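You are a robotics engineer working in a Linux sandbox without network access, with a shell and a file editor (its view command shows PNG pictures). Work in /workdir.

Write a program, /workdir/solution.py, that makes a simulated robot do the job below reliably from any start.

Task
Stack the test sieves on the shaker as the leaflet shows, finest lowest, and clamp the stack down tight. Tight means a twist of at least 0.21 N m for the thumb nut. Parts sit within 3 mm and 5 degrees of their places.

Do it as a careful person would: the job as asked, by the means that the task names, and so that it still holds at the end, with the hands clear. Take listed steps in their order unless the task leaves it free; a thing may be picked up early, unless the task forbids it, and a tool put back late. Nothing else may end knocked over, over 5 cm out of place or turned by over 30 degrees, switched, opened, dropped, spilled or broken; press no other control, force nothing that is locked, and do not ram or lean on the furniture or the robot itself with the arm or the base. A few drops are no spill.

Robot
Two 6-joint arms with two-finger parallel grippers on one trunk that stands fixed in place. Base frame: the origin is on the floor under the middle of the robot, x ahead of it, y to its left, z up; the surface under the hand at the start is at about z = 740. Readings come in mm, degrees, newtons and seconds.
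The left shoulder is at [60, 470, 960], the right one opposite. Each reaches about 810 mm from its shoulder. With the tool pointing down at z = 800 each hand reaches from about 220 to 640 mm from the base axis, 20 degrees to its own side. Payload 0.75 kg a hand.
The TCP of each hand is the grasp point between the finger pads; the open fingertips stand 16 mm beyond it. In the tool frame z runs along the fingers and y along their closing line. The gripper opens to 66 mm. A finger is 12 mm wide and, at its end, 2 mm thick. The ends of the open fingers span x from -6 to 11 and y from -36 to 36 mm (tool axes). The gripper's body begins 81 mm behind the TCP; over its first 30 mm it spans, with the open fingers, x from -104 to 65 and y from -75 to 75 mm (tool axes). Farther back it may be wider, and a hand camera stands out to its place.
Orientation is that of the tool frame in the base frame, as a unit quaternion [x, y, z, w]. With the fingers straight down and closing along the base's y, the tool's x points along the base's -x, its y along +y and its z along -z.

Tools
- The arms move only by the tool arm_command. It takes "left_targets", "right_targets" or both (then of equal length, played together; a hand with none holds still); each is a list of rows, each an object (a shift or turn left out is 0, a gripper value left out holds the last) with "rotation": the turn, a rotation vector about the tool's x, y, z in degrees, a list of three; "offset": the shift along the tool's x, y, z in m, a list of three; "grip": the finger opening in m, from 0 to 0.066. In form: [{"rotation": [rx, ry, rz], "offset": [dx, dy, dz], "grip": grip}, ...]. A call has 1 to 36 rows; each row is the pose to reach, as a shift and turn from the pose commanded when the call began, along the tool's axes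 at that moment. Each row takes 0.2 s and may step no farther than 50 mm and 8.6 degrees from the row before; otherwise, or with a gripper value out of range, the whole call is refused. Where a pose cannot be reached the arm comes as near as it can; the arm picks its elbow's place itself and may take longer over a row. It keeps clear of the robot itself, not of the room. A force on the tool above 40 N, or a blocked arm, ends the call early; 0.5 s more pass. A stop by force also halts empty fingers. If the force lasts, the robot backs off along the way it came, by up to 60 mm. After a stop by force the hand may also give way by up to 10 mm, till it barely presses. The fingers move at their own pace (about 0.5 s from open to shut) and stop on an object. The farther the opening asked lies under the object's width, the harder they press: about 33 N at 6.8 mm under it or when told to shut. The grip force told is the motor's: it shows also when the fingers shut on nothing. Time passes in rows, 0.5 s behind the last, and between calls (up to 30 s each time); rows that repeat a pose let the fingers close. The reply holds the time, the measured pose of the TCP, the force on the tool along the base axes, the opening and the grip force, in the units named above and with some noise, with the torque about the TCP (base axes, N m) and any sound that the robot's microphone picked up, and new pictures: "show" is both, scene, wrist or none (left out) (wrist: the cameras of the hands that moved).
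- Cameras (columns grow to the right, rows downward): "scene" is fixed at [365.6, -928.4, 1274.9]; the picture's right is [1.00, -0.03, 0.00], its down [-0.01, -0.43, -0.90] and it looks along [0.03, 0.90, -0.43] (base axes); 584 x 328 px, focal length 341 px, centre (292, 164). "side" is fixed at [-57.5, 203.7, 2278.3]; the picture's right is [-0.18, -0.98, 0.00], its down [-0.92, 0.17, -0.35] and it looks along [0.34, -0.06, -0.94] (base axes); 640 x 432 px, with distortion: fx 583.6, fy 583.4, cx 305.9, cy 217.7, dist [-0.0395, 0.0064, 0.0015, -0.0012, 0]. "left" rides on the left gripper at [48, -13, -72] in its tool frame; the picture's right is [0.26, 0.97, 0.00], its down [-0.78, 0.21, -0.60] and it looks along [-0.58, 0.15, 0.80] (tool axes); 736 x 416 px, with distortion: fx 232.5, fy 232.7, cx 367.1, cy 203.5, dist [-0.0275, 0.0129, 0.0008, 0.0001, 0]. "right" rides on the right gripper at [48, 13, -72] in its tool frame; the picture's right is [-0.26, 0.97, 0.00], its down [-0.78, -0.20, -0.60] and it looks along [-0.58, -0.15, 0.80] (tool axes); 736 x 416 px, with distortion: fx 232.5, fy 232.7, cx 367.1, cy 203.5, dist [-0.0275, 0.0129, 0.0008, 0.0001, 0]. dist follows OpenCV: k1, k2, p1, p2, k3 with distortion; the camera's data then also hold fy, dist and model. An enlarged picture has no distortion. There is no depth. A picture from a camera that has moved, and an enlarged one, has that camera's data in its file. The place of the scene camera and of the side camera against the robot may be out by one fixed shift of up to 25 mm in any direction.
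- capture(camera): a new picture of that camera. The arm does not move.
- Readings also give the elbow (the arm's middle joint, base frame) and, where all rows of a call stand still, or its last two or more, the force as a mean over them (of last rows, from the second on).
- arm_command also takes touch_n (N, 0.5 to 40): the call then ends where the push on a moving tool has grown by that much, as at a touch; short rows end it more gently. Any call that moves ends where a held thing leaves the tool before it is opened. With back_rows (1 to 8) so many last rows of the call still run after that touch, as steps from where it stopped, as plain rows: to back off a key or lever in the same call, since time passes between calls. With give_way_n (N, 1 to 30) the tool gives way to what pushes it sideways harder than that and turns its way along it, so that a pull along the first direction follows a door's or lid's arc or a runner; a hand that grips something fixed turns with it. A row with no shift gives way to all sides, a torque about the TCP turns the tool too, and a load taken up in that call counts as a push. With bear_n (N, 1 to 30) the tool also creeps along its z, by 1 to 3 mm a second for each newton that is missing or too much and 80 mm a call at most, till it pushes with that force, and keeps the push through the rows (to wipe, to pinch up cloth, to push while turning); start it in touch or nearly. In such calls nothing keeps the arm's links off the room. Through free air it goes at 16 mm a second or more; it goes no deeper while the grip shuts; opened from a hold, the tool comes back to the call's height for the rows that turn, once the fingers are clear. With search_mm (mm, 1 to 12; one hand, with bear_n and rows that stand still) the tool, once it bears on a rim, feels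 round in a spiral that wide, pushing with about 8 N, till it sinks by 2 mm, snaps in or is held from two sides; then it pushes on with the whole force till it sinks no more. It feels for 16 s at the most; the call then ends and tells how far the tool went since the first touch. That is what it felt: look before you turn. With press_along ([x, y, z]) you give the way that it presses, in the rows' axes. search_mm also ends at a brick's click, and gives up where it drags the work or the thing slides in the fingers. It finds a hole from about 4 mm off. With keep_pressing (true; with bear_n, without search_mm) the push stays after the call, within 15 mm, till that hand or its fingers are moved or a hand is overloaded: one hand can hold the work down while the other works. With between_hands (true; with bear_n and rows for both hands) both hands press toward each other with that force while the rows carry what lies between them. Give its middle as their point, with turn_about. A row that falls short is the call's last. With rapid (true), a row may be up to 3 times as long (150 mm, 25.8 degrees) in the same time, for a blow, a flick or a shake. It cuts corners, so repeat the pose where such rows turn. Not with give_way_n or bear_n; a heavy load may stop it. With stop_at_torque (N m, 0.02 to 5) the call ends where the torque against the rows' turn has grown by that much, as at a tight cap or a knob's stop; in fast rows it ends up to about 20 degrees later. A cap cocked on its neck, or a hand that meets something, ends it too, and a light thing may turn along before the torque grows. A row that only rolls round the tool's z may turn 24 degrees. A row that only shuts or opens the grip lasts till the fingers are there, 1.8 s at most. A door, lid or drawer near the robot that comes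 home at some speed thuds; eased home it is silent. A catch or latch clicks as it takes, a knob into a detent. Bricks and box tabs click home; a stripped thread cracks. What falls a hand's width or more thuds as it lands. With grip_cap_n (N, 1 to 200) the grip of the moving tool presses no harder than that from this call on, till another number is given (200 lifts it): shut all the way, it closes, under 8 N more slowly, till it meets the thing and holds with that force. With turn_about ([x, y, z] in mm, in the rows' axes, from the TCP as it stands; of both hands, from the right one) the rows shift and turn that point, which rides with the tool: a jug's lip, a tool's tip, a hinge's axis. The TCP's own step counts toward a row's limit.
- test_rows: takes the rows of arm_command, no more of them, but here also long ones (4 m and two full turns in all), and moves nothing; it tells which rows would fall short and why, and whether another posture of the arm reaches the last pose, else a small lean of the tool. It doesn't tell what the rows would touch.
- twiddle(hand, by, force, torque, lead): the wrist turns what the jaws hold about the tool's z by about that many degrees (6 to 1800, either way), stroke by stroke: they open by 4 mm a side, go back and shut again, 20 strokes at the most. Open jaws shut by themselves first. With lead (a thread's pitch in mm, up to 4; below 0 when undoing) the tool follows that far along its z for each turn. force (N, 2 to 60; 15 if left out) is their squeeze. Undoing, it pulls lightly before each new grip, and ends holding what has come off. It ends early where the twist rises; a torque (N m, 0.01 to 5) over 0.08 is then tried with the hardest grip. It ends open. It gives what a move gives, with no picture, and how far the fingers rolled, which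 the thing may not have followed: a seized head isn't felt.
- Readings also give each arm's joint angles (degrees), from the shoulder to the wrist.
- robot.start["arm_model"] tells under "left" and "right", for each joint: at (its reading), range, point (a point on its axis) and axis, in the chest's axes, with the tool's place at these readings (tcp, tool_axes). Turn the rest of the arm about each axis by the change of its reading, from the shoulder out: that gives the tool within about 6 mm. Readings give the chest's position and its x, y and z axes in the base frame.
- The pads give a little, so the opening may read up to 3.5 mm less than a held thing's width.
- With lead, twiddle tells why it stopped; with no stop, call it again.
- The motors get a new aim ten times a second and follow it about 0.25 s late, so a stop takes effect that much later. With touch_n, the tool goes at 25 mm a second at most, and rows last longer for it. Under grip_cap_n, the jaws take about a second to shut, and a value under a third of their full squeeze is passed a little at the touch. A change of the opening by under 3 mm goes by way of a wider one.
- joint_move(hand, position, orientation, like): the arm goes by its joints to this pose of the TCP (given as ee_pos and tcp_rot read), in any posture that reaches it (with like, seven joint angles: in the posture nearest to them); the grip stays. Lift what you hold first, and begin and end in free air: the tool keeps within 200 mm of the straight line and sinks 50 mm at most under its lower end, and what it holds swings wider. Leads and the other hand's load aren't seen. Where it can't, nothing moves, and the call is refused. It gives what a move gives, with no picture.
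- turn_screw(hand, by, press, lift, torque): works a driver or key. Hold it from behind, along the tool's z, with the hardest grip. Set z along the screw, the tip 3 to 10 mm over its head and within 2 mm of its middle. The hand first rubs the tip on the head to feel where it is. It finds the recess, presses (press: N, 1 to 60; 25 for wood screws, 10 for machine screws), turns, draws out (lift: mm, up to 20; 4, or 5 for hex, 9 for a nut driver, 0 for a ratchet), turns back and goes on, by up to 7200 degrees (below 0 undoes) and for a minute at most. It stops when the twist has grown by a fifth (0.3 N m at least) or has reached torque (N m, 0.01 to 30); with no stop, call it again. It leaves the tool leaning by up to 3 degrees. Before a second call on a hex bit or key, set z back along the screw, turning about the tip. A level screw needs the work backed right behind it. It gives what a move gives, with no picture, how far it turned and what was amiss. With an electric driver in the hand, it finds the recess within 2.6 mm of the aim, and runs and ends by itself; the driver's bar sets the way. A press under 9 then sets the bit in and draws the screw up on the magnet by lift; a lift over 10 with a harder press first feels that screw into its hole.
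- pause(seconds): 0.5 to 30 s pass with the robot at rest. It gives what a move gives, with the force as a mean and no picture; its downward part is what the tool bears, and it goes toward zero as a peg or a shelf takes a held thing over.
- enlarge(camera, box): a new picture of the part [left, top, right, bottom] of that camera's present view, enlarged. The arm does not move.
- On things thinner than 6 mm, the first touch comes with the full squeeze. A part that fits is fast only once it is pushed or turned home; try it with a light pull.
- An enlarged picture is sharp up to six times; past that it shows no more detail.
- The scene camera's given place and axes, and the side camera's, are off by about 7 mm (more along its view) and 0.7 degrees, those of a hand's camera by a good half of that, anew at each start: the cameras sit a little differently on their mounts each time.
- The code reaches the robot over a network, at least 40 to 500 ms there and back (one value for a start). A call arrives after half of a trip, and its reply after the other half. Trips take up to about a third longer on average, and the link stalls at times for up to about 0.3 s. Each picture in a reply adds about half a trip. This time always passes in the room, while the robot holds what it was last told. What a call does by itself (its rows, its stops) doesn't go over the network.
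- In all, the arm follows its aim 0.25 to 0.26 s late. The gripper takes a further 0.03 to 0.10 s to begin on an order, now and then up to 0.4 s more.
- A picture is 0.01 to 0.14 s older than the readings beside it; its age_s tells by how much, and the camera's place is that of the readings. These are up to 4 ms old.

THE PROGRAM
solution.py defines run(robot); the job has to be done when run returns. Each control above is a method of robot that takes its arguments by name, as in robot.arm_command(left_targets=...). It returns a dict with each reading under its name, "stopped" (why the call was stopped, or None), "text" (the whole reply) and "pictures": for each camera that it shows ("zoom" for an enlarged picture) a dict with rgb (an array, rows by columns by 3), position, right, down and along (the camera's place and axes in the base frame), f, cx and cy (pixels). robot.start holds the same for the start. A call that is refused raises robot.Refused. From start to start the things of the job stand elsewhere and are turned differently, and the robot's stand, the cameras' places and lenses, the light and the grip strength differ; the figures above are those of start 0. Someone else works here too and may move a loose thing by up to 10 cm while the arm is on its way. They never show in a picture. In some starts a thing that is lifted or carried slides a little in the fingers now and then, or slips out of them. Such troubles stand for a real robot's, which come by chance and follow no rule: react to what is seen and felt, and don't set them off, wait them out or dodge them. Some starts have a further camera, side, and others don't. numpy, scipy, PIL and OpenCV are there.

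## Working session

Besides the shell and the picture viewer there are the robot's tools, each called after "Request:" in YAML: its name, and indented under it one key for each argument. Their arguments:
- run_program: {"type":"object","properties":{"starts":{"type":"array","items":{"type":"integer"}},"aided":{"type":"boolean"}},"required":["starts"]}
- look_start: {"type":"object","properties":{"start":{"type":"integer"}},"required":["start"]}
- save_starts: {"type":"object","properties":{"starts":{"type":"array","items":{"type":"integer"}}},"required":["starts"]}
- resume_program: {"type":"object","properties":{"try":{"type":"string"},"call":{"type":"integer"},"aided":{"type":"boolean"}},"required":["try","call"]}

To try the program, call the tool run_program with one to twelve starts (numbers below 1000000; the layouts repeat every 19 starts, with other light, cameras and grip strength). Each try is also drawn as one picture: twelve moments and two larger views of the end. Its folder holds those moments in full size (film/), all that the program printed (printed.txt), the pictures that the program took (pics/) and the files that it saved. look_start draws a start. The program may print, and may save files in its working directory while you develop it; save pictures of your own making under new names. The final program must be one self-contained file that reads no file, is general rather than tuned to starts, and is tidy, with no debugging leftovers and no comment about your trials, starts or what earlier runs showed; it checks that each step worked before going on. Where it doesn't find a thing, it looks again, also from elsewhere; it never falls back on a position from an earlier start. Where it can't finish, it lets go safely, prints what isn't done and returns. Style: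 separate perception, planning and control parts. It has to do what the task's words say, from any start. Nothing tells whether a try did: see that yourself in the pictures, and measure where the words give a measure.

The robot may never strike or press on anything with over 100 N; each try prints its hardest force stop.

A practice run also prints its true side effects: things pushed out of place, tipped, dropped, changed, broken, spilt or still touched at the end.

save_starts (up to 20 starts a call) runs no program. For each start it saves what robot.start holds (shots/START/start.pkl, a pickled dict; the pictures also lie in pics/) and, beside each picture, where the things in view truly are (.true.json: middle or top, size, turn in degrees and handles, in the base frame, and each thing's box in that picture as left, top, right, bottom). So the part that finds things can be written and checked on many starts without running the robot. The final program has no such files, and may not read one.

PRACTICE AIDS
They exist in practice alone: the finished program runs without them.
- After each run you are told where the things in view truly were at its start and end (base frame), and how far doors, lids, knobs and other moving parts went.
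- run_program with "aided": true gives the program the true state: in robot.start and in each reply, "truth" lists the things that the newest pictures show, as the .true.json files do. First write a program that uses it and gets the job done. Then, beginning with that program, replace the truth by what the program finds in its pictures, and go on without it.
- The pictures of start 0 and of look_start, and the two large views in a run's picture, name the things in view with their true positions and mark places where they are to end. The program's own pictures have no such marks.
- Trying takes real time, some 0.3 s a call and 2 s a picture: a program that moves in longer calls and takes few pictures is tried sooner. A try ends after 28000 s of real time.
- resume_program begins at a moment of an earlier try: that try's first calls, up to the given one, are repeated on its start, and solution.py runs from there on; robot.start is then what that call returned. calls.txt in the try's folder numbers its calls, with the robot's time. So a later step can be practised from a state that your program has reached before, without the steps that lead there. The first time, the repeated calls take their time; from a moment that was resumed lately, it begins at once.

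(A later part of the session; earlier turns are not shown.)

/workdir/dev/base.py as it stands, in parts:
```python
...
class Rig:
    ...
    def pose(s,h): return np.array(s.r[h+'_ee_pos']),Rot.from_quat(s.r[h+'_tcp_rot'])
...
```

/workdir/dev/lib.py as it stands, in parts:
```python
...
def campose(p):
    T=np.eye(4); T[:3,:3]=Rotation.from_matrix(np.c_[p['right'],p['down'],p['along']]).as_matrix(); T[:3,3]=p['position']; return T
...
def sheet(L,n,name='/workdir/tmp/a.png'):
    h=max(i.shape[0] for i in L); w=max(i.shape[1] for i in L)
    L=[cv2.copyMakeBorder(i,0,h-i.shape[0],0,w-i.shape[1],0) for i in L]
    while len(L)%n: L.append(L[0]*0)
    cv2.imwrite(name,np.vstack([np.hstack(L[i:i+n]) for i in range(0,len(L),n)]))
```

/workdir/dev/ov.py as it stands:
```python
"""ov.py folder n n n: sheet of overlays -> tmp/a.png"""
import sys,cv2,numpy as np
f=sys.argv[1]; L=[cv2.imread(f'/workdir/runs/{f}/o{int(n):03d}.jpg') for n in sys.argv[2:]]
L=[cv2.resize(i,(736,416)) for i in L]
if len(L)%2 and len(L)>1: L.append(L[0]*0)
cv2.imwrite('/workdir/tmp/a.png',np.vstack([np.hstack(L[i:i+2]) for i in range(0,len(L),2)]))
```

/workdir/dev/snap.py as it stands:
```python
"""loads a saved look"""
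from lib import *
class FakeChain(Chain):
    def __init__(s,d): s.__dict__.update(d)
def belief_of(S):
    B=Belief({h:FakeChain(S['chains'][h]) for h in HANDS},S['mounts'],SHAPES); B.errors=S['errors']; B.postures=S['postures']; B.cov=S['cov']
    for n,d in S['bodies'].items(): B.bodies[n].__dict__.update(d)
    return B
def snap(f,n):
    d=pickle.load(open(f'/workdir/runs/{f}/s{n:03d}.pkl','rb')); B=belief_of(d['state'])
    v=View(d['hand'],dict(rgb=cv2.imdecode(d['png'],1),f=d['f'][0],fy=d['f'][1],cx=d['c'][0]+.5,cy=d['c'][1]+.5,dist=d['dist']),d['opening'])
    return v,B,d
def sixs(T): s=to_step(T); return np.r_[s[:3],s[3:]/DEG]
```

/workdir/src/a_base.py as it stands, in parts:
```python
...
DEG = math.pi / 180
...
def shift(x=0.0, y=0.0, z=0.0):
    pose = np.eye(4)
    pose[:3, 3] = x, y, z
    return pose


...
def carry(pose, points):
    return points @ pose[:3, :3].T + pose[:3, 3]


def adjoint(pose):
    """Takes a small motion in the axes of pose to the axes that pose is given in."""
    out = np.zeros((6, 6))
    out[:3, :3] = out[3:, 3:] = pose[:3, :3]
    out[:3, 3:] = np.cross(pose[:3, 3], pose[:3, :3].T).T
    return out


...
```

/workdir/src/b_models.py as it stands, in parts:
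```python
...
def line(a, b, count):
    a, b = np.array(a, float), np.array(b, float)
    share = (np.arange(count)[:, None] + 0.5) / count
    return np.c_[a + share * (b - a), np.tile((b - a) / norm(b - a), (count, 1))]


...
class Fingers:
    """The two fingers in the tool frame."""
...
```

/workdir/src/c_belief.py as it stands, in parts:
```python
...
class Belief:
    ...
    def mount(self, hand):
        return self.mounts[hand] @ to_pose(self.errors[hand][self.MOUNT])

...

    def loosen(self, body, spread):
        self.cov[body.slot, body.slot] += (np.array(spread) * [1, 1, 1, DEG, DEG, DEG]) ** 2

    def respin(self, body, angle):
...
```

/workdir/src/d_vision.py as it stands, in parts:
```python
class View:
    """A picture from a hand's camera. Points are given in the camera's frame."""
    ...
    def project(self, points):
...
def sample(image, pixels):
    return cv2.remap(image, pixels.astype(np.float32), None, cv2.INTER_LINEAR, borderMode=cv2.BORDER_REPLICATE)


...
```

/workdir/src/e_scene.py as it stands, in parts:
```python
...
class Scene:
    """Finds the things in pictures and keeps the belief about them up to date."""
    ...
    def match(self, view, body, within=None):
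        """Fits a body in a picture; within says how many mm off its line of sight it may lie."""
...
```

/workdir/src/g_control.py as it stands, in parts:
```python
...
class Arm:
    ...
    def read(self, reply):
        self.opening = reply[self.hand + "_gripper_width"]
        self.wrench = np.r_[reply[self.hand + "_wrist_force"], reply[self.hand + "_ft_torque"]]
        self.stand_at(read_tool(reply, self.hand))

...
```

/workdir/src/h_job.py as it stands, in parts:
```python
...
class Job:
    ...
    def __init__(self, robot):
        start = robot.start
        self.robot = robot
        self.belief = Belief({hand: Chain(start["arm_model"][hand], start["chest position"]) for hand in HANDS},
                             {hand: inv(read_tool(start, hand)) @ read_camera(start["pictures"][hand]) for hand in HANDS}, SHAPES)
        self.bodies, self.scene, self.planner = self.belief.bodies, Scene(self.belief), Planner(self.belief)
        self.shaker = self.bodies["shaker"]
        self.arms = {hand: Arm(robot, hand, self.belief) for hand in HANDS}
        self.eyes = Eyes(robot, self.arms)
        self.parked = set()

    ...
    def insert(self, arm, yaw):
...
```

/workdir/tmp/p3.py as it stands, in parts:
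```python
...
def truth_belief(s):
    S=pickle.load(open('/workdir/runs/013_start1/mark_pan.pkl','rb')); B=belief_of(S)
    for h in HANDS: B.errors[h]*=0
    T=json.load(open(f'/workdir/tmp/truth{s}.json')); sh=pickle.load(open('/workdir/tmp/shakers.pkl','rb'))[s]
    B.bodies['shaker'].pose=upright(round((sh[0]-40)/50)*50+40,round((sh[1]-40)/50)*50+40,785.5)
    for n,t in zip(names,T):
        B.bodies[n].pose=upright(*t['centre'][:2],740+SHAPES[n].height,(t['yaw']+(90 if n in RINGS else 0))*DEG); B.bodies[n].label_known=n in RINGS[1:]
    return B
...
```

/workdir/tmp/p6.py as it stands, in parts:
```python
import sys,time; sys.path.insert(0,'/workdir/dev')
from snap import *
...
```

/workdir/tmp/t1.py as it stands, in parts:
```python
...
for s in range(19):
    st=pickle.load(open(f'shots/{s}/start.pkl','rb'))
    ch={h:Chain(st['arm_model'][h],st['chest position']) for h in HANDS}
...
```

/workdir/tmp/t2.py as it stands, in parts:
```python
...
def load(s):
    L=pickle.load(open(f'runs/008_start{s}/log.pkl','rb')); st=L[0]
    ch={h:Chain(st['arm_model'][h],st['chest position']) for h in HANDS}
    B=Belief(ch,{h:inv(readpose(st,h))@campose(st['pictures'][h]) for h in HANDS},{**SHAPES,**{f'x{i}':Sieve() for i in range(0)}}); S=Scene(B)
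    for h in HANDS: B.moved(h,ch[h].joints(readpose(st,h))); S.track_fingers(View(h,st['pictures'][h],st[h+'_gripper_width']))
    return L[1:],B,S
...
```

```bash
cd /workdir && cat > tmp/e1.py <<'EOF'
import sys; sys.path.insert(0,'/workdir/dev')
from lib import *
SH=pickle.load(open('tmp/shakers.pkl','rb')); L=[]
for s in range(19):
    st=pickle.load(open(f'shots/{s}/start.pkl','rb'))
    T=json.load(open(f'tmp/truth{s}.json')); x0=round((SH[s][0]-40)/50)*50+40; y0=round((SH[s][1]-40)/50)*50+40
    print(s,x0,y0,min(t['centre'][0]-x0-t['size'][1]/2 for t in T),min(t['centre'][1]-y0 for t in T),max(t['centre'][1]-y0 for t in T),'side' in st['pictures'],end=' | ')
    if 'side' not in st['pictures'] or len(L)>=8: continue
    p=st['pictures']['side']; v=View('x',p,0); X,Y=np.meshgrid(np.arange(350,-350,-2.5),np.arange(900,-1000,-2.5),indexing='ij')
    im=sample(v.rgb,v.project(carry(inv(campose(p)),np.dstack([X+x0,Y+y0,0*X+740]))))[:,:,::-1].copy()
    for r in (-200,-250): cv2.line(im,(0,int((350-r)/2.5)),(760,int((350-r)/2.5)),(0,255,255))
    cv2.putText(im,str(s),(5,20),0,.7,(0,255,255),2); L.append(im)
sheet(L,2)
EOF
python tmp/e1.py
```

```text
0 490 90 -204.0 -475.0 348.0 True | 1 490 40 -197.5 -531.0 497.0 True | 2 490 190 -199.0 -465.0 491.0 True | 3 490 40 -188.5 -425.0 465.0 True | 4 490 40 -237.5 -509.0 446.0 True | 5 490 140 -187.5 -477.0 473.0 True | 6 490 40 -215.0 -398.0 476.0 True | 7 490 90 -224.5 -474.0 441.0 True | 8 490 40 -210.5 -422.0 361.0 True | 9 490 90 -195.0 -505.0 478.0 True | 10 590 140 -219.5 -526.0 440.0 True | 11 490 40 -212.5 -487.0 396.0 True | 12 490 40 -206.5 -488.0 464.0 True | 13 540 40 -224.5 -482.0 415.0 True | 14 540 190 -210.5 -455.0 450.0 True | 15 540 90 -205.0 -392.0 430.0 True | 16 490 40 -199.5 -406.0 426.0 True | 17 540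 90 -146.5 -443.0 487.0 True | 18 540 40 -216.5 -443.0 447.0 True | 
```

View /workdir/tmp/a.png

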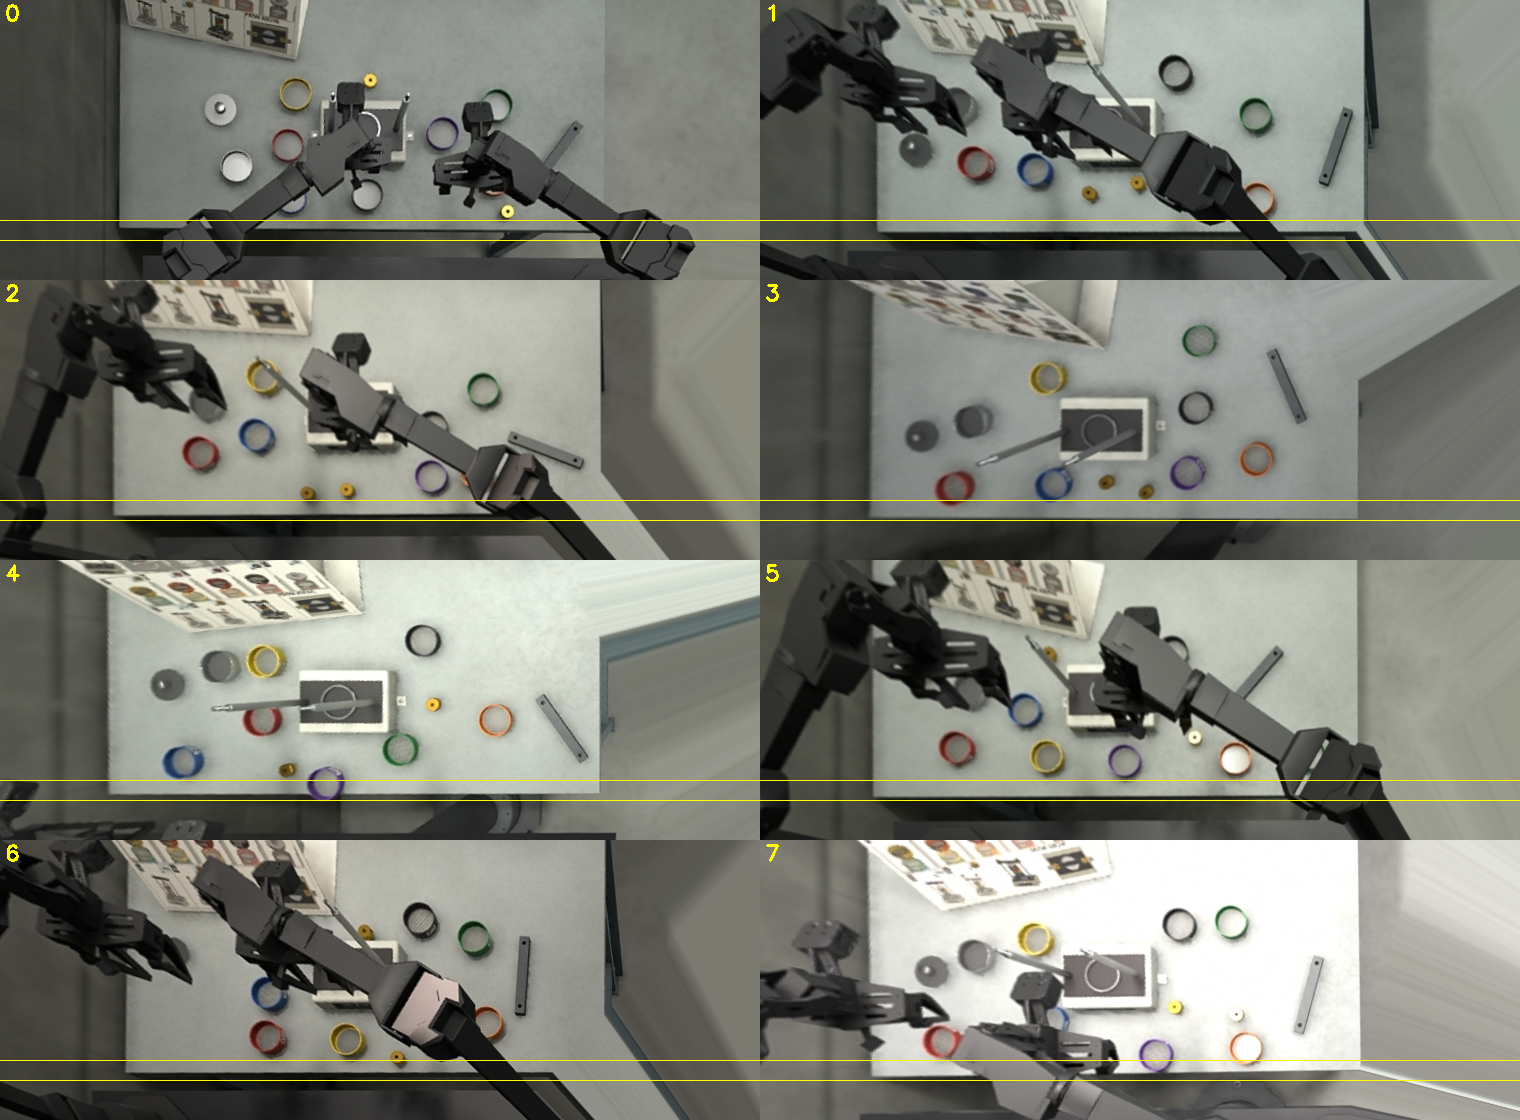

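```bash
cd /workdir && sed -n '/MOVE pan/,/insert left/p' runs/019_start8/log.txt | head -14 | cut -c1-160 | sed 's/  */ /g'; python dev/ov.py 019_start8 8 9 10 11 12 16
```

```text
[16 31s] MOVE pan left twist -90 lean -10 spin 90 turn 105 cost 2.0 None 0.7s
[16 31s] pick pan left
[16 31s] park right
[19 39s] look 7 left [ 72. 0. 508. 246.]
[19 39s] track pan OK sup 0.80 sh 0.68 sc 0.59 [ 0.4 -0.34 -0.4 -0.03 0.18 -0.04]
[21 41s] dock [ -0.67 -1.36 -27.85 -0.19 0.05 0.2 ] -> [-0.37 0.96 -1.04 0.37 0.06 -0.11]
[22 41s] look 8 left [ 58. 4. 500. 253.]
[22 41s] track pan OK sup 0.76 sh 0.66 sc 0.56 [-0.05 0.14 0.07 0.01 0.18 0. ]
[23 43s] sink 17.8 [-0.45 0.52 -0.42 -0. 0.02 -0.12] F [ 2.3 1.5 2.2 0.03 0.03 -0.12] w 19.8
[26 45s] look 9 left [ 25. 0. 499. 268.]
[26 45s] track pan OK sup 0.82 sh 0.56 sc 0.57 [ 1.96 -0.99 0.63 0.57 0.27 0.03]
[26 45s] insert left 
[41 66s] MOVE pan left twist 90 lean -35 spin 120 turn 0 cost 3.2 None 0.4s
[41 66s] pick pan left
```

View /workdir/tmp/a.png

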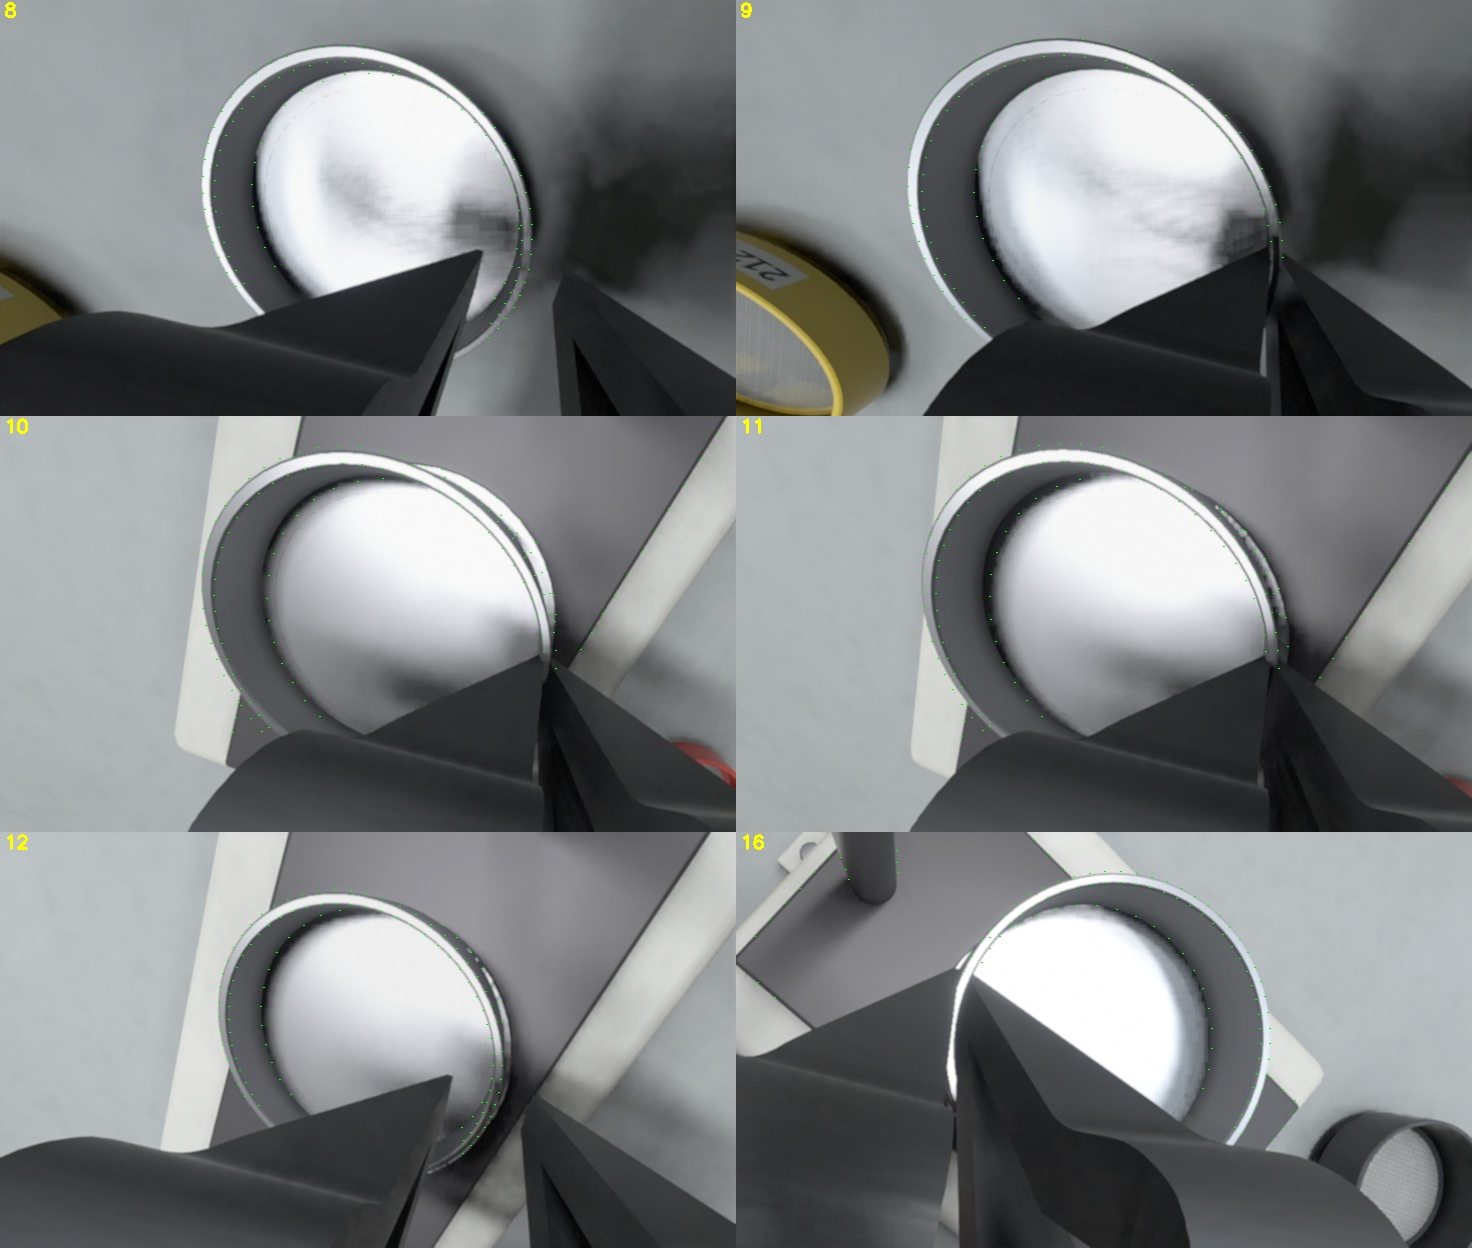

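```bash
cd /workdir && python - <<'EOF'
p='src/c_belief.py'; s=open(p).read()
s=s.replace('''    def loosen(self, body, spread):
        self.cov[body.slot, body.slot] += (np.array(spread) * [1, 1, 1, DEG, DEG, DEG]) ** 2
''','''    def loosen(self, body, spread, about=None):
        """Lets a body move by this spread, along its own axes or those of the frame about."""
        motion = np.eye(6) if about is None else adjoint(inv(body.pose) @ about)
        motion = motion * spread * [1, 1, 1, DEG, DEG, DEG]
        self.cov[np.ix_(body.slot, body.slot)] += motion @ motion.T
''')
open(p,'w').write(s)
EOF
cat > tmp/t8.py <<'EOF'
import sys,time; sys.path.insert(0,'/workdir/dev')
from snap import *
import re
PIN=shift(Fingers.middle,0,Fingers.tip-5)
for f in sys.argv[1:]:
  last={}
  for p in sorted(glob.glob(f'/workdir/runs/{f}/s[0-9]*.pkl')):
    n=int(p[-7:-4]); v,B,d=snap(f,n); nm=d['state']['arms'][v.hand]['load']
    if not nm: continue
    out=[]
    for sp in ((.6,.3,.6,.7,1.2,.7),(3,.5,3,3,12,4)):
        v,B,d=snap(f,n); b=B.bodies[nm]; B.loosen(b,sp,PIN); t=time.time(); m=Scene(B).match(v,b)
        P=B.mount(v.hand); e=sixs(inv(PIN)@P@m.pose@inv(P@m.expected)@PIN)
        out.append((m.score+.002*m.surprise,m.support,e,time.time()-t))
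    if out[1][0]>out[0][0]+.015 or abs(out[1][2][3:]).max()>2: print(f,n,nm,*['%.2f %.2f %s'%(a,b,c.round(1)) for a,b,c,_ in out])
EOF
OMP_NUM_THREADS=1 python tmp/t8.py 019_start8 013_start1 013_start2 013_start3 017_start1 | sed 's/  */ /g'
```

```text
019_start8 10 pan 0.51 0.76 [-0.1 0.7 1.6 -2.6 -1.1 -0.4] 0.59 0.80 [-0.4 0.4 6.2 -0.1 2.5 0. ]
019_start8 11 pan 0.46 0.71 [-0.1 -0.5 0.1 -0.8 -0.1 -0.1] 0.55 0.78 [-1.1 -0.1 5.8 4.4 4.9 0.7]
019_start8 15 pan 0.57 0.84 [-2.5 0.9 -0.5 -1.8 -0.6 -0.7] 0.59 0.85 [-2.4 -0.2 -2.4 -2.3 3.2 1.2]
019_start8 16 pan 0.53 0.77 [-0.5 0.2 1. -0.4 -0. -0.3] 0.57 0.82 [-0.9 -0.3 -0.2 -0.8 2.7 0.4]
013_start1 10 pan 0.58 0.84 [-0.1 0.1 -0.1 -0.2 0.3 -0.1] 0.61 0.87 [-0.1 -0.1 -0.8 -0.9 0.9 -0.4]
013_start1 12 pan 0.61 0.82 [ 0. 0.1 -0.2 -0.1 0.2 -0. ] 0.64 0.90 [ 0.1 0.4 -1.2 -0.4 1.7 -0.7]
013_start1 18 purple 0.76 0.94 [ 0.4 -0. 0.8 1.3 2.7 -0.6] 0.76 0.95 [ 0.7 -0.1 0.9 1.3 2.8 -0.9]
013_start1 20 purple 0.74 0.94 [0.6 0.2 0.7 0.3 3.2 0. ] 0.76 0.96 [ 0.7 0.1 0.8 0.3 3.3 -0.1]
013_start1 35 green 0.72 0.99 [-0.2 -0.1 0.6 -0.1 2.1 -0.1] 0.72 0.99 [-0.1 -0.1 0.8 -0. 2.2 -0.2]
013_start1 47 yellow 0.81 0.98 [-0.2 -0. 0.5 -0.2 2.7 -0.1] 0.82 0.98 [-0.2 -0. 0.5 -0.2 2.8 -0.2]
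013_start1 55 orange 0.73 0.95 [ 1.3 -2.9 0. 3.2 -1. -2. ] 0.72 0.93 [ 1.3 -2.9 -0. 3.2 -1. -2. ]
013_start1 62 red 0.71 0.98 [-2. 0. -0.6 0.4 -0.4 -0.3] 0.73 0.97 [-1.4 0.1 -0.3 0.8 -0.3 -1.2]
013_start3 10 pan 0.61 0.90 [ 0. 0.1 -0.2 0. 0.1 0. ] 0.63 0.87 [ 0. -0.1 -0.8 -0.6 0.7 -0.3]
```

```bash
cd /workdir; ls; wc -l src/*; cat src/a_base.py src/b_models.py
```

```text
dev
pics
runs
shots
solution.py
src
start0
tmp
  117 src/a_base.py
  214 src/b_models.py
  139 src/c_belief.py
  153 src/d_vision.py
  220 src/e_scene.py
  255 src/f_plan.py
  199 src/g_control.py
  223 src/h_job.py
 1520 total
"""Stacks the test sieves on the shaker and clamps the stack down.

Parts: geometry, models, perception, planning, control and the job itself.
Lengths are in mm, angles in radians, poses are 4 x 4 matrices. A part's frame
lies in the middle of its top face, with z up.
"""
import itertools
import math

import cv2
import numpy as np
from numpy.linalg import inv, norm
from scipy.ndimage import gaussian_filter1d, maximum_filter
from scipy.optimize import linear_sum_assignment
from scipy.spatial.transform import Rotation

DEG = math.pi / 180
TABLE_Z = 740.0
HANDS = ("left", "right")


class Trouble(Exception):
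    """A step did not work out and may be tried again."""


# ---------------------------------------------------------------- geometry

def shift(x=0.0, y=0.0, z=0.0):
    pose = np.eye(4)
    pose[:3, 3] = x, y, z
    return pose


def turn_y(angle):
    c, s = math.cos(angle), math.sin(angle)
    return np.array([[c, 0, s, 0], [0, 1, 0, 0], [-s, 0, c, 0], [0, 0, 0, 1.0]])


def turn_z(angle):
    c, s = math.cos(angle), math.sin(angle)
    return np.array([[c, -s, 0, 0], [s, c, 0, 0], [0, 0, 1, 0], [0, 0, 0, 1.0]])


def to_pose(step):
    """The pose given by a shift and a rotation vector."""
    pose = shift(*step[:3])
    pose[:3, :3] = cv2.Rodrigues(np.array(step[3:], float))[0]
    return pose


def to_step(pose):
    return np.r_[pose[:3, 3], Rotation.from_matrix(pose[:3, :3]).as_rotvec()]


def carry(pose, points):
    return points @ pose[:3, :3].T + pose[:3, 3]


def adjoint(pose):
    """Takes a small motion in the axes of pose to the axes that pose is given in."""
    out = np.zeros((6, 6))
    out[:3, :3] = out[3:, 3:] = pose[:3, :3]
    out[:3, 3:] = np.cross(pose[:3, 3], pose[:3, :3].T).T
    return out


def blend(a, b, share):
    return a @ to_pose(share * to_step(inv(a) @ b))


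def wrap(angle, period=2 * math.pi):
    return (angle + period / 2) % period - period / 2


def heading(pose):
    return math.atan2(pose[1, 0], pose[0, 0])


def tilt(pose):
    return math.acos(np.clip(pose[2, 2], -1, 1))


def upright(x, y, z, yaw=0.0):
    return shift(x, y, z) @ turn_z(yaw)


def tool_down(yaw, lean=0.0):
    """Fingers down. The camera is on the side opposite to yaw; lean lowers that side."""
    return turn_z(yaw) @ turn_y(math.pi - lean)


# Convex solids are arrays of planes: outward normal and offset.

def block(low, high):
    return np.r_[np.c_[np.eye(3), -np.array(high, float)], np.c_[-np.eye(3), low]]


def prism(radius, low, high, y=0.0, sides=20):
    a = np.arange(sides) * 2 * math.pi / sides
    walls = np.c_[np.cos(a), np.sin(a), 0 * a, -radius * math.cos(math.pi / sides) - y * np.sin(a)]
    return np.r_[walls, [[0, 0, 1, -high], [0, 0, -1, low]]]


def distance_to(solid, points):
    return (points @ solid[:, :3].T + solid[:, 3]).max(1)


def hidden_by(solid, points, eye, margin):
    """Which points the solid, grown by margin, hides from the eye."""
    a = points @ solid[:, :3].T + solid[:, 3] - margin
    b = solid[:, :3] @ eye + solid[:, 3] - margin
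    t = a / np.where(abs(a - b) < 1e-9, 1e-9, a - b)
    enter = np.where(a > 0, np.where(b > 0, 2, t), 0).max(1)
    leave = np.where((a <= 0) & (b > 0), t, 1).min(1)
    return enter < leave


# ------------------------------------------------------------------ models
# An edge is an array of rows: a point and the edge's direction there. A part's shape gives its
# edges and solids, the angle after which it looks the same (period, 0 if round), how far a fit of
# it is trusted (doubt), how it is gripped, and how deep it sinks into its seat (entry).

def circle(radius, z, count, x=0.0, y=0.0):
    a = (np.arange(count) + 0.5) * 2 * math.pi / count
    c, s = np.cos(a), np.sin(a)
    return np.c_[x + radius * c, y + radius * s, z + 0 * a, -s, c, 0 * a]


def line(a, b, count):
    a, b = np.array(a, float), np.array(b, float)
    share = (np.arange(count)[:, None] + 0.5) / count
    return np.c_[a + share * (b - a), np.tile((b - a) / norm(b - a), (count, 1))]


def outline(half_x, half_y, z, spacing):
    corners = [(half_x, half_y, z), (-half_x, half_y, z), (-half_x, -half_y, z), (half_x, -half_y, z)]
    return np.vstack([line(corners[i - 1], corners[i], max(3, int(math.dist(corners[i - 1], corners[i]) / spacing)))
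                      for i in range(4)])


def facing(edge, eye):
    """The part of an anticlockwise edge whose wall faces the eye."""
    sight = eye - edge[:, :3]
    return edge[sight[:, 0] * edge[:, 4] - sight[:, 1] * edge[:, 3] > 0.05 * norm(sight, axis=1)]


def seen_into(edge, eye, radius):
    """The part of a sunken edge that shows through the round opening at z = 0."""
    share = -edge[:, 2:3] / (eye[2] - edge[:, 2:3])
    return edge[norm(edge[:, :2] + share * (eye[:2] - edge[:, :2]), axis=1) < radius]


def not_behind(solids, edge, eye):
    for solid in solids:
        edge = edge[~hidden_by(solid, edge[:, :3], eye, -0.5)]
    return edge


def flanks(radius, low, high, count, eye, y=0.0):
    """The two outlines of an upright cylinder."""
    reach = math.hypot(eye[0], eye[1] - y)
    if reach < radius + 0.25 * abs(eye[2] - high):
        return np.zeros((0, 6))
    a = math.atan2(eye[1] - y, eye[0]) + np.array([-1, 1]) * math.acos(radius / reach)
    return np.vstack([line((u, v, low), (u, v, high), count)
                      for u, v in zip(radius * np.cos(a), y + radius * np.sin(a))])


def chamfered(radius, size, count, eye, outward=1):
    """The top edge of a wall, outside (1) or inside (-1), where its chamfer shows."""
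    low, high = circle(radius, -size, count), circle(radius - outward * size, 0, count)
    normal = np.c_[outward * low[:, :2] / radius, np.ones(count)]
    return np.where((((eye - low[:, :3]) * normal).sum(1) > 0)[:, None], low, high)


class Sieve:
    radius, bore, pitch, height = 38.5, 36.0, 18.0, 24.0
    floor, label = (32.8, -16.0), 22 * DEG
    period, doubt = 0.0, 0.15
    solids = [prism(radius, -pitch, 0)]
    stencil = np.r_[circle(radius, 0, 120), circle(bore, 0, 120)]
    pinch, width, opening, entry = (37.25, 0, -6.0), 2.5, 20.0, 6.0
    twists, leans = (-math.pi / 2, math.pi / 2), (0, 7, 14, 21, 28, 35, 42, 48, -10, -20, -35, -45)

    def edges(self, eye):
        return np.vstack([chamfered(self.radius, 0.45, 64, eye), chamfered(self.bore, 0.45, 64, eye, -1),
                          seen_into(circle(*self.floor, 40), eye, self.bore - 0.7),
                          facing(circle(self.radius, -self.pitch, 48), eye),
                          flanks(self.radius, -self.pitch + 2, -2, 4, eye)])


class Pan(Sieve):
    floor = (35.9, -15.2)


class Cover:
    radius, knob, pitch, height = 38.5, 12.0, 21.0, 27.0
    disc = -18.0
    period, doubt = 0.0, 0.2
    solids = [prism(radius, -pitch, disc), prism(knob, disc, 0)]
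    stencil = np.r_[circle(radius, disc, 240)]
    pinch, width, opening, entry = (0, 0, -8.0), 24.0, 44.0, 6.0
    twists, leans = (0,), (0, 8, 16, 24, 30, 36, 42)

    def edges(self, eye):
        return np.vstack([not_behind(self.solids[1:], circle(self.radius, self.disc, 72), eye), circle(self.knob, 0, 36),
                          facing(circle(self.radius, -self.pitch, 48), eye),
                          facing(circle(self.knob, self.disc, 24), eye),
                          flanks(self.knob, self.disc + 1, -1, 7, eye)])


class Yoke:
    radius, half_width, height, pitch, span, hole = 95.0, 12.0, 14.0, 14.0, 78.0, 4.9
    period, doubt = math.pi, 0.2
    solids = [block((-radius, -half_width, -height), (radius, half_width, 0))]
    stencil = np.r_[outline(radius, half_width, 0, 3), outline(radius, half_width, 0, 0.7)[:34],
                    -outline(radius, half_width, 0, 0.7)[:34]]
    pinch, width, opening, entry = (0, 0, -5.5), 24.0, 44.0, 26.0
    twists, leans = (0,), (0, 8, 16, 24, 30, 35, -24, -32, -40, -46)

    def edges(self, eye):
        return np.vstack([outline(self.radius, self.half_width, 0, 3.5),
                          facing(outline(self.radius, self.half_width, -self.height, 6), eye),
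                          circle(self.hole, 0, 16, self.span), circle(self.hole, 0, 16, -self.span)])


class Nut:
    radius, height, wheel, hole, lead = 16.0, 18.0, 11.8, 4.2, 1.25
    period, doubt = 0.0, 0.2
    solids = [prism(radius - 0.5, -wheel, 0), prism(8.5, -height, -wheel)]
    stencil = np.r_[circle(radius - 0.5, 0, 60), circle(hole, 0, 16)]
    pinch, width, opening, entry = (0, 0, -6.0), 32.0, 50.0, 0.0
    twists, leans = (0,), (0, 8, 16, 24, 30, 36, 42, 47)

    def edges(self, eye):
        return np.vstack([chamfered(self.radius - 0.35, 1.05, 48, eye), circle(self.hole, 0, 24),
                          facing(circle(self.radius - 0.35, -self.wheel, 36), eye),
                          flanks(self.radius - 0.1, 1 - self.wheel, -2, 6, eye)])


class Shaker:
    """Its frame lies in the middle of the deck."""
    radius, height, deck = 110.0, 45.5, (49.5, 94.6)
    ring, span, post, shoulder, stud, tip = 6.5, 78.0, 7.5, 172.0, 4.0, 198.0
    period, doubt = math.pi, 0.25
    solids = [block((-72, -107, -height), (72, 107, -2)),
              prism(post, 0, shoulder, span, 10), prism(post, 0, shoulder, -span, 10),
              prism(stud, shoulder, tip, span, 10), prism(stud, shoulder, tip, -span, 10)]
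    stencil = np.r_[outline(*deck, 0, 3), circle(36, ring, 60), circle(40, ring, 60)]

    def edges(self, eye):
        flat = np.r_[outline(*self.deck, 0, 7), circle(36, self.ring, 32), circle(40, self.ring, 32)]
        found = [not_behind(self.solids[1:], flat, eye)]
        for y in (-self.span, self.span):
            found += [flanks(self.post, 6, self.shoulder - 2, 22, eye, y), circle(self.post - 0.2, self.shoulder, 14, 0, y),
                      flanks(self.stud - 0.3, self.shoulder + 4, self.tip - 2, 6, eye, y)]
        return np.vstack(found)


class Fingers:
    """The two fingers in the tool frame."""
    tip, near, far, thickness = 14.0, 8.2, -1.7, 2.09
    middle = (near + far) / 2
    period, doubt = 2 * math.pi, 0.1

    def __init__(self, opening):
        self.half = opening / 2 - 0.08
        self.solids = []
        for side in (-1, 1):
            planes = np.array([[0, 0, 1, -self.tip], [0, 0, -1, -81], [0, -side, 0, self.half],
                               [0, side, 0.47, -self.half - self.thickness - 0.47 * self.tip],
                               [1, 0, 0.23, -self.near - 0.23 * self.tip], [-1, 0, 0.38, self.far - 0.38 * self.tip]])
            self.solids.append(planes / norm(planes[:, :3], axis=1)[:, None])

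    def edges(self, eye):
        found = []
        for side in (-1, 1):
            near, far = np.array([[self.near, side * self.half, self.tip], [self.far, side * self.half, self.tip]])
            ridge = near + (0, side * self.thickness, 0)
            outer, inner = np.array([[0.203, side * 0.442, -1], [-0.351, side * 0.099, -1]])
            found += [line(near - (1, 0, 0), far + (1, 0, 0), 8), line(ridge + 1.5 * outer, ridge + 38 * outer, 20),
                      line(far + 1.5 * inner, far + 42 * inner, 20)]
        return np.vstack(found)


class Chain:
    """Kinematics of one arm: waist, shoulder, elbow, forearm roll, wrist pitch and hand roll."""
    LOW = np.array([-120, -80, 12, -120, 8, -171]) * DEG
    HIGH = np.array([120, 81, 150, 120, 124, 171]) * DEG
    SIGN = np.array([-1, 1, 1, -1, 1, -1])
    READING = np.array([0, -11.31, 0, 11.31, 0, 0, 0])

    def __init__(self, model, chest):
        points = np.array(model["point"])
        self.shoulder = points[1] + chest
        self.upper, self.fore = math.dist(points[1], points[3]), math.dist(points[3], points[5])
        self.hand = math.dist(points[5], model["tcp"])

    def frames(self, q):
        """The frame behind each joint, and the tool's."""
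        out = [shift(*self.shoulder) @ turn_z(-q[0])]
        for link in (turn_y(q[1]), shift(z=self.upper) @ turn_y(q[2]), shift(z=self.fore) @ turn_z(-q[3]),
                     turn_y(q[4]), turn_z(-q[5]), shift(z=self.hand)):
            out.append(out[-1] @ link)
        return np.array(out)

    def tool(self, q):
        return self.frames(q)[-1]

    def twists(self, frames):
        """How each joint moves the tool, one column a joint."""
        axes = frames[range(6), :3, [2, 1, 1, 2, 1, 2]] * self.SIGN[:, None]
        return np.c_[np.cross(frames[:6, :3, 3], axes), axes].T

    def joints(self, pose):
        """The elbow-up posture for a pose; out of reach, the arm is stretched toward it."""
        x, y, z = pose[:3, 3] - self.hand * pose[:3, 2] - self.shoulder
        cosine = (x * x + y * y + z * z - self.upper ** 2 - self.fore ** 2) / (2 * self.upper * self.fore)
        elbow = math.acos(max(-1, min(1, cosine)))
        waist = -math.atan2(y, x)
        shoulder = math.atan2(math.hypot(x, y), z) - math.atan2(self.fore * math.sin(elbow),
                                                                self.upper + self.fore * math.cos(elbow))
        r = (turn_z(-waist) @ turn_y(shoulder + elbow))[:3, :3].T @ pose[:3, :3]
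        return np.array([waist, shoulder, elbow, -math.atan2(r[1, 2], r[0, 2]),
                         math.acos(max(-1, min(1, r[2, 2]))), -math.atan2(r[2, 1], -r[2, 0])])

    def room(self, q):
        """The angle left to the nearest limit."""
        return min((q - self.LOW).min(), (self.HIGH - q).min())
```

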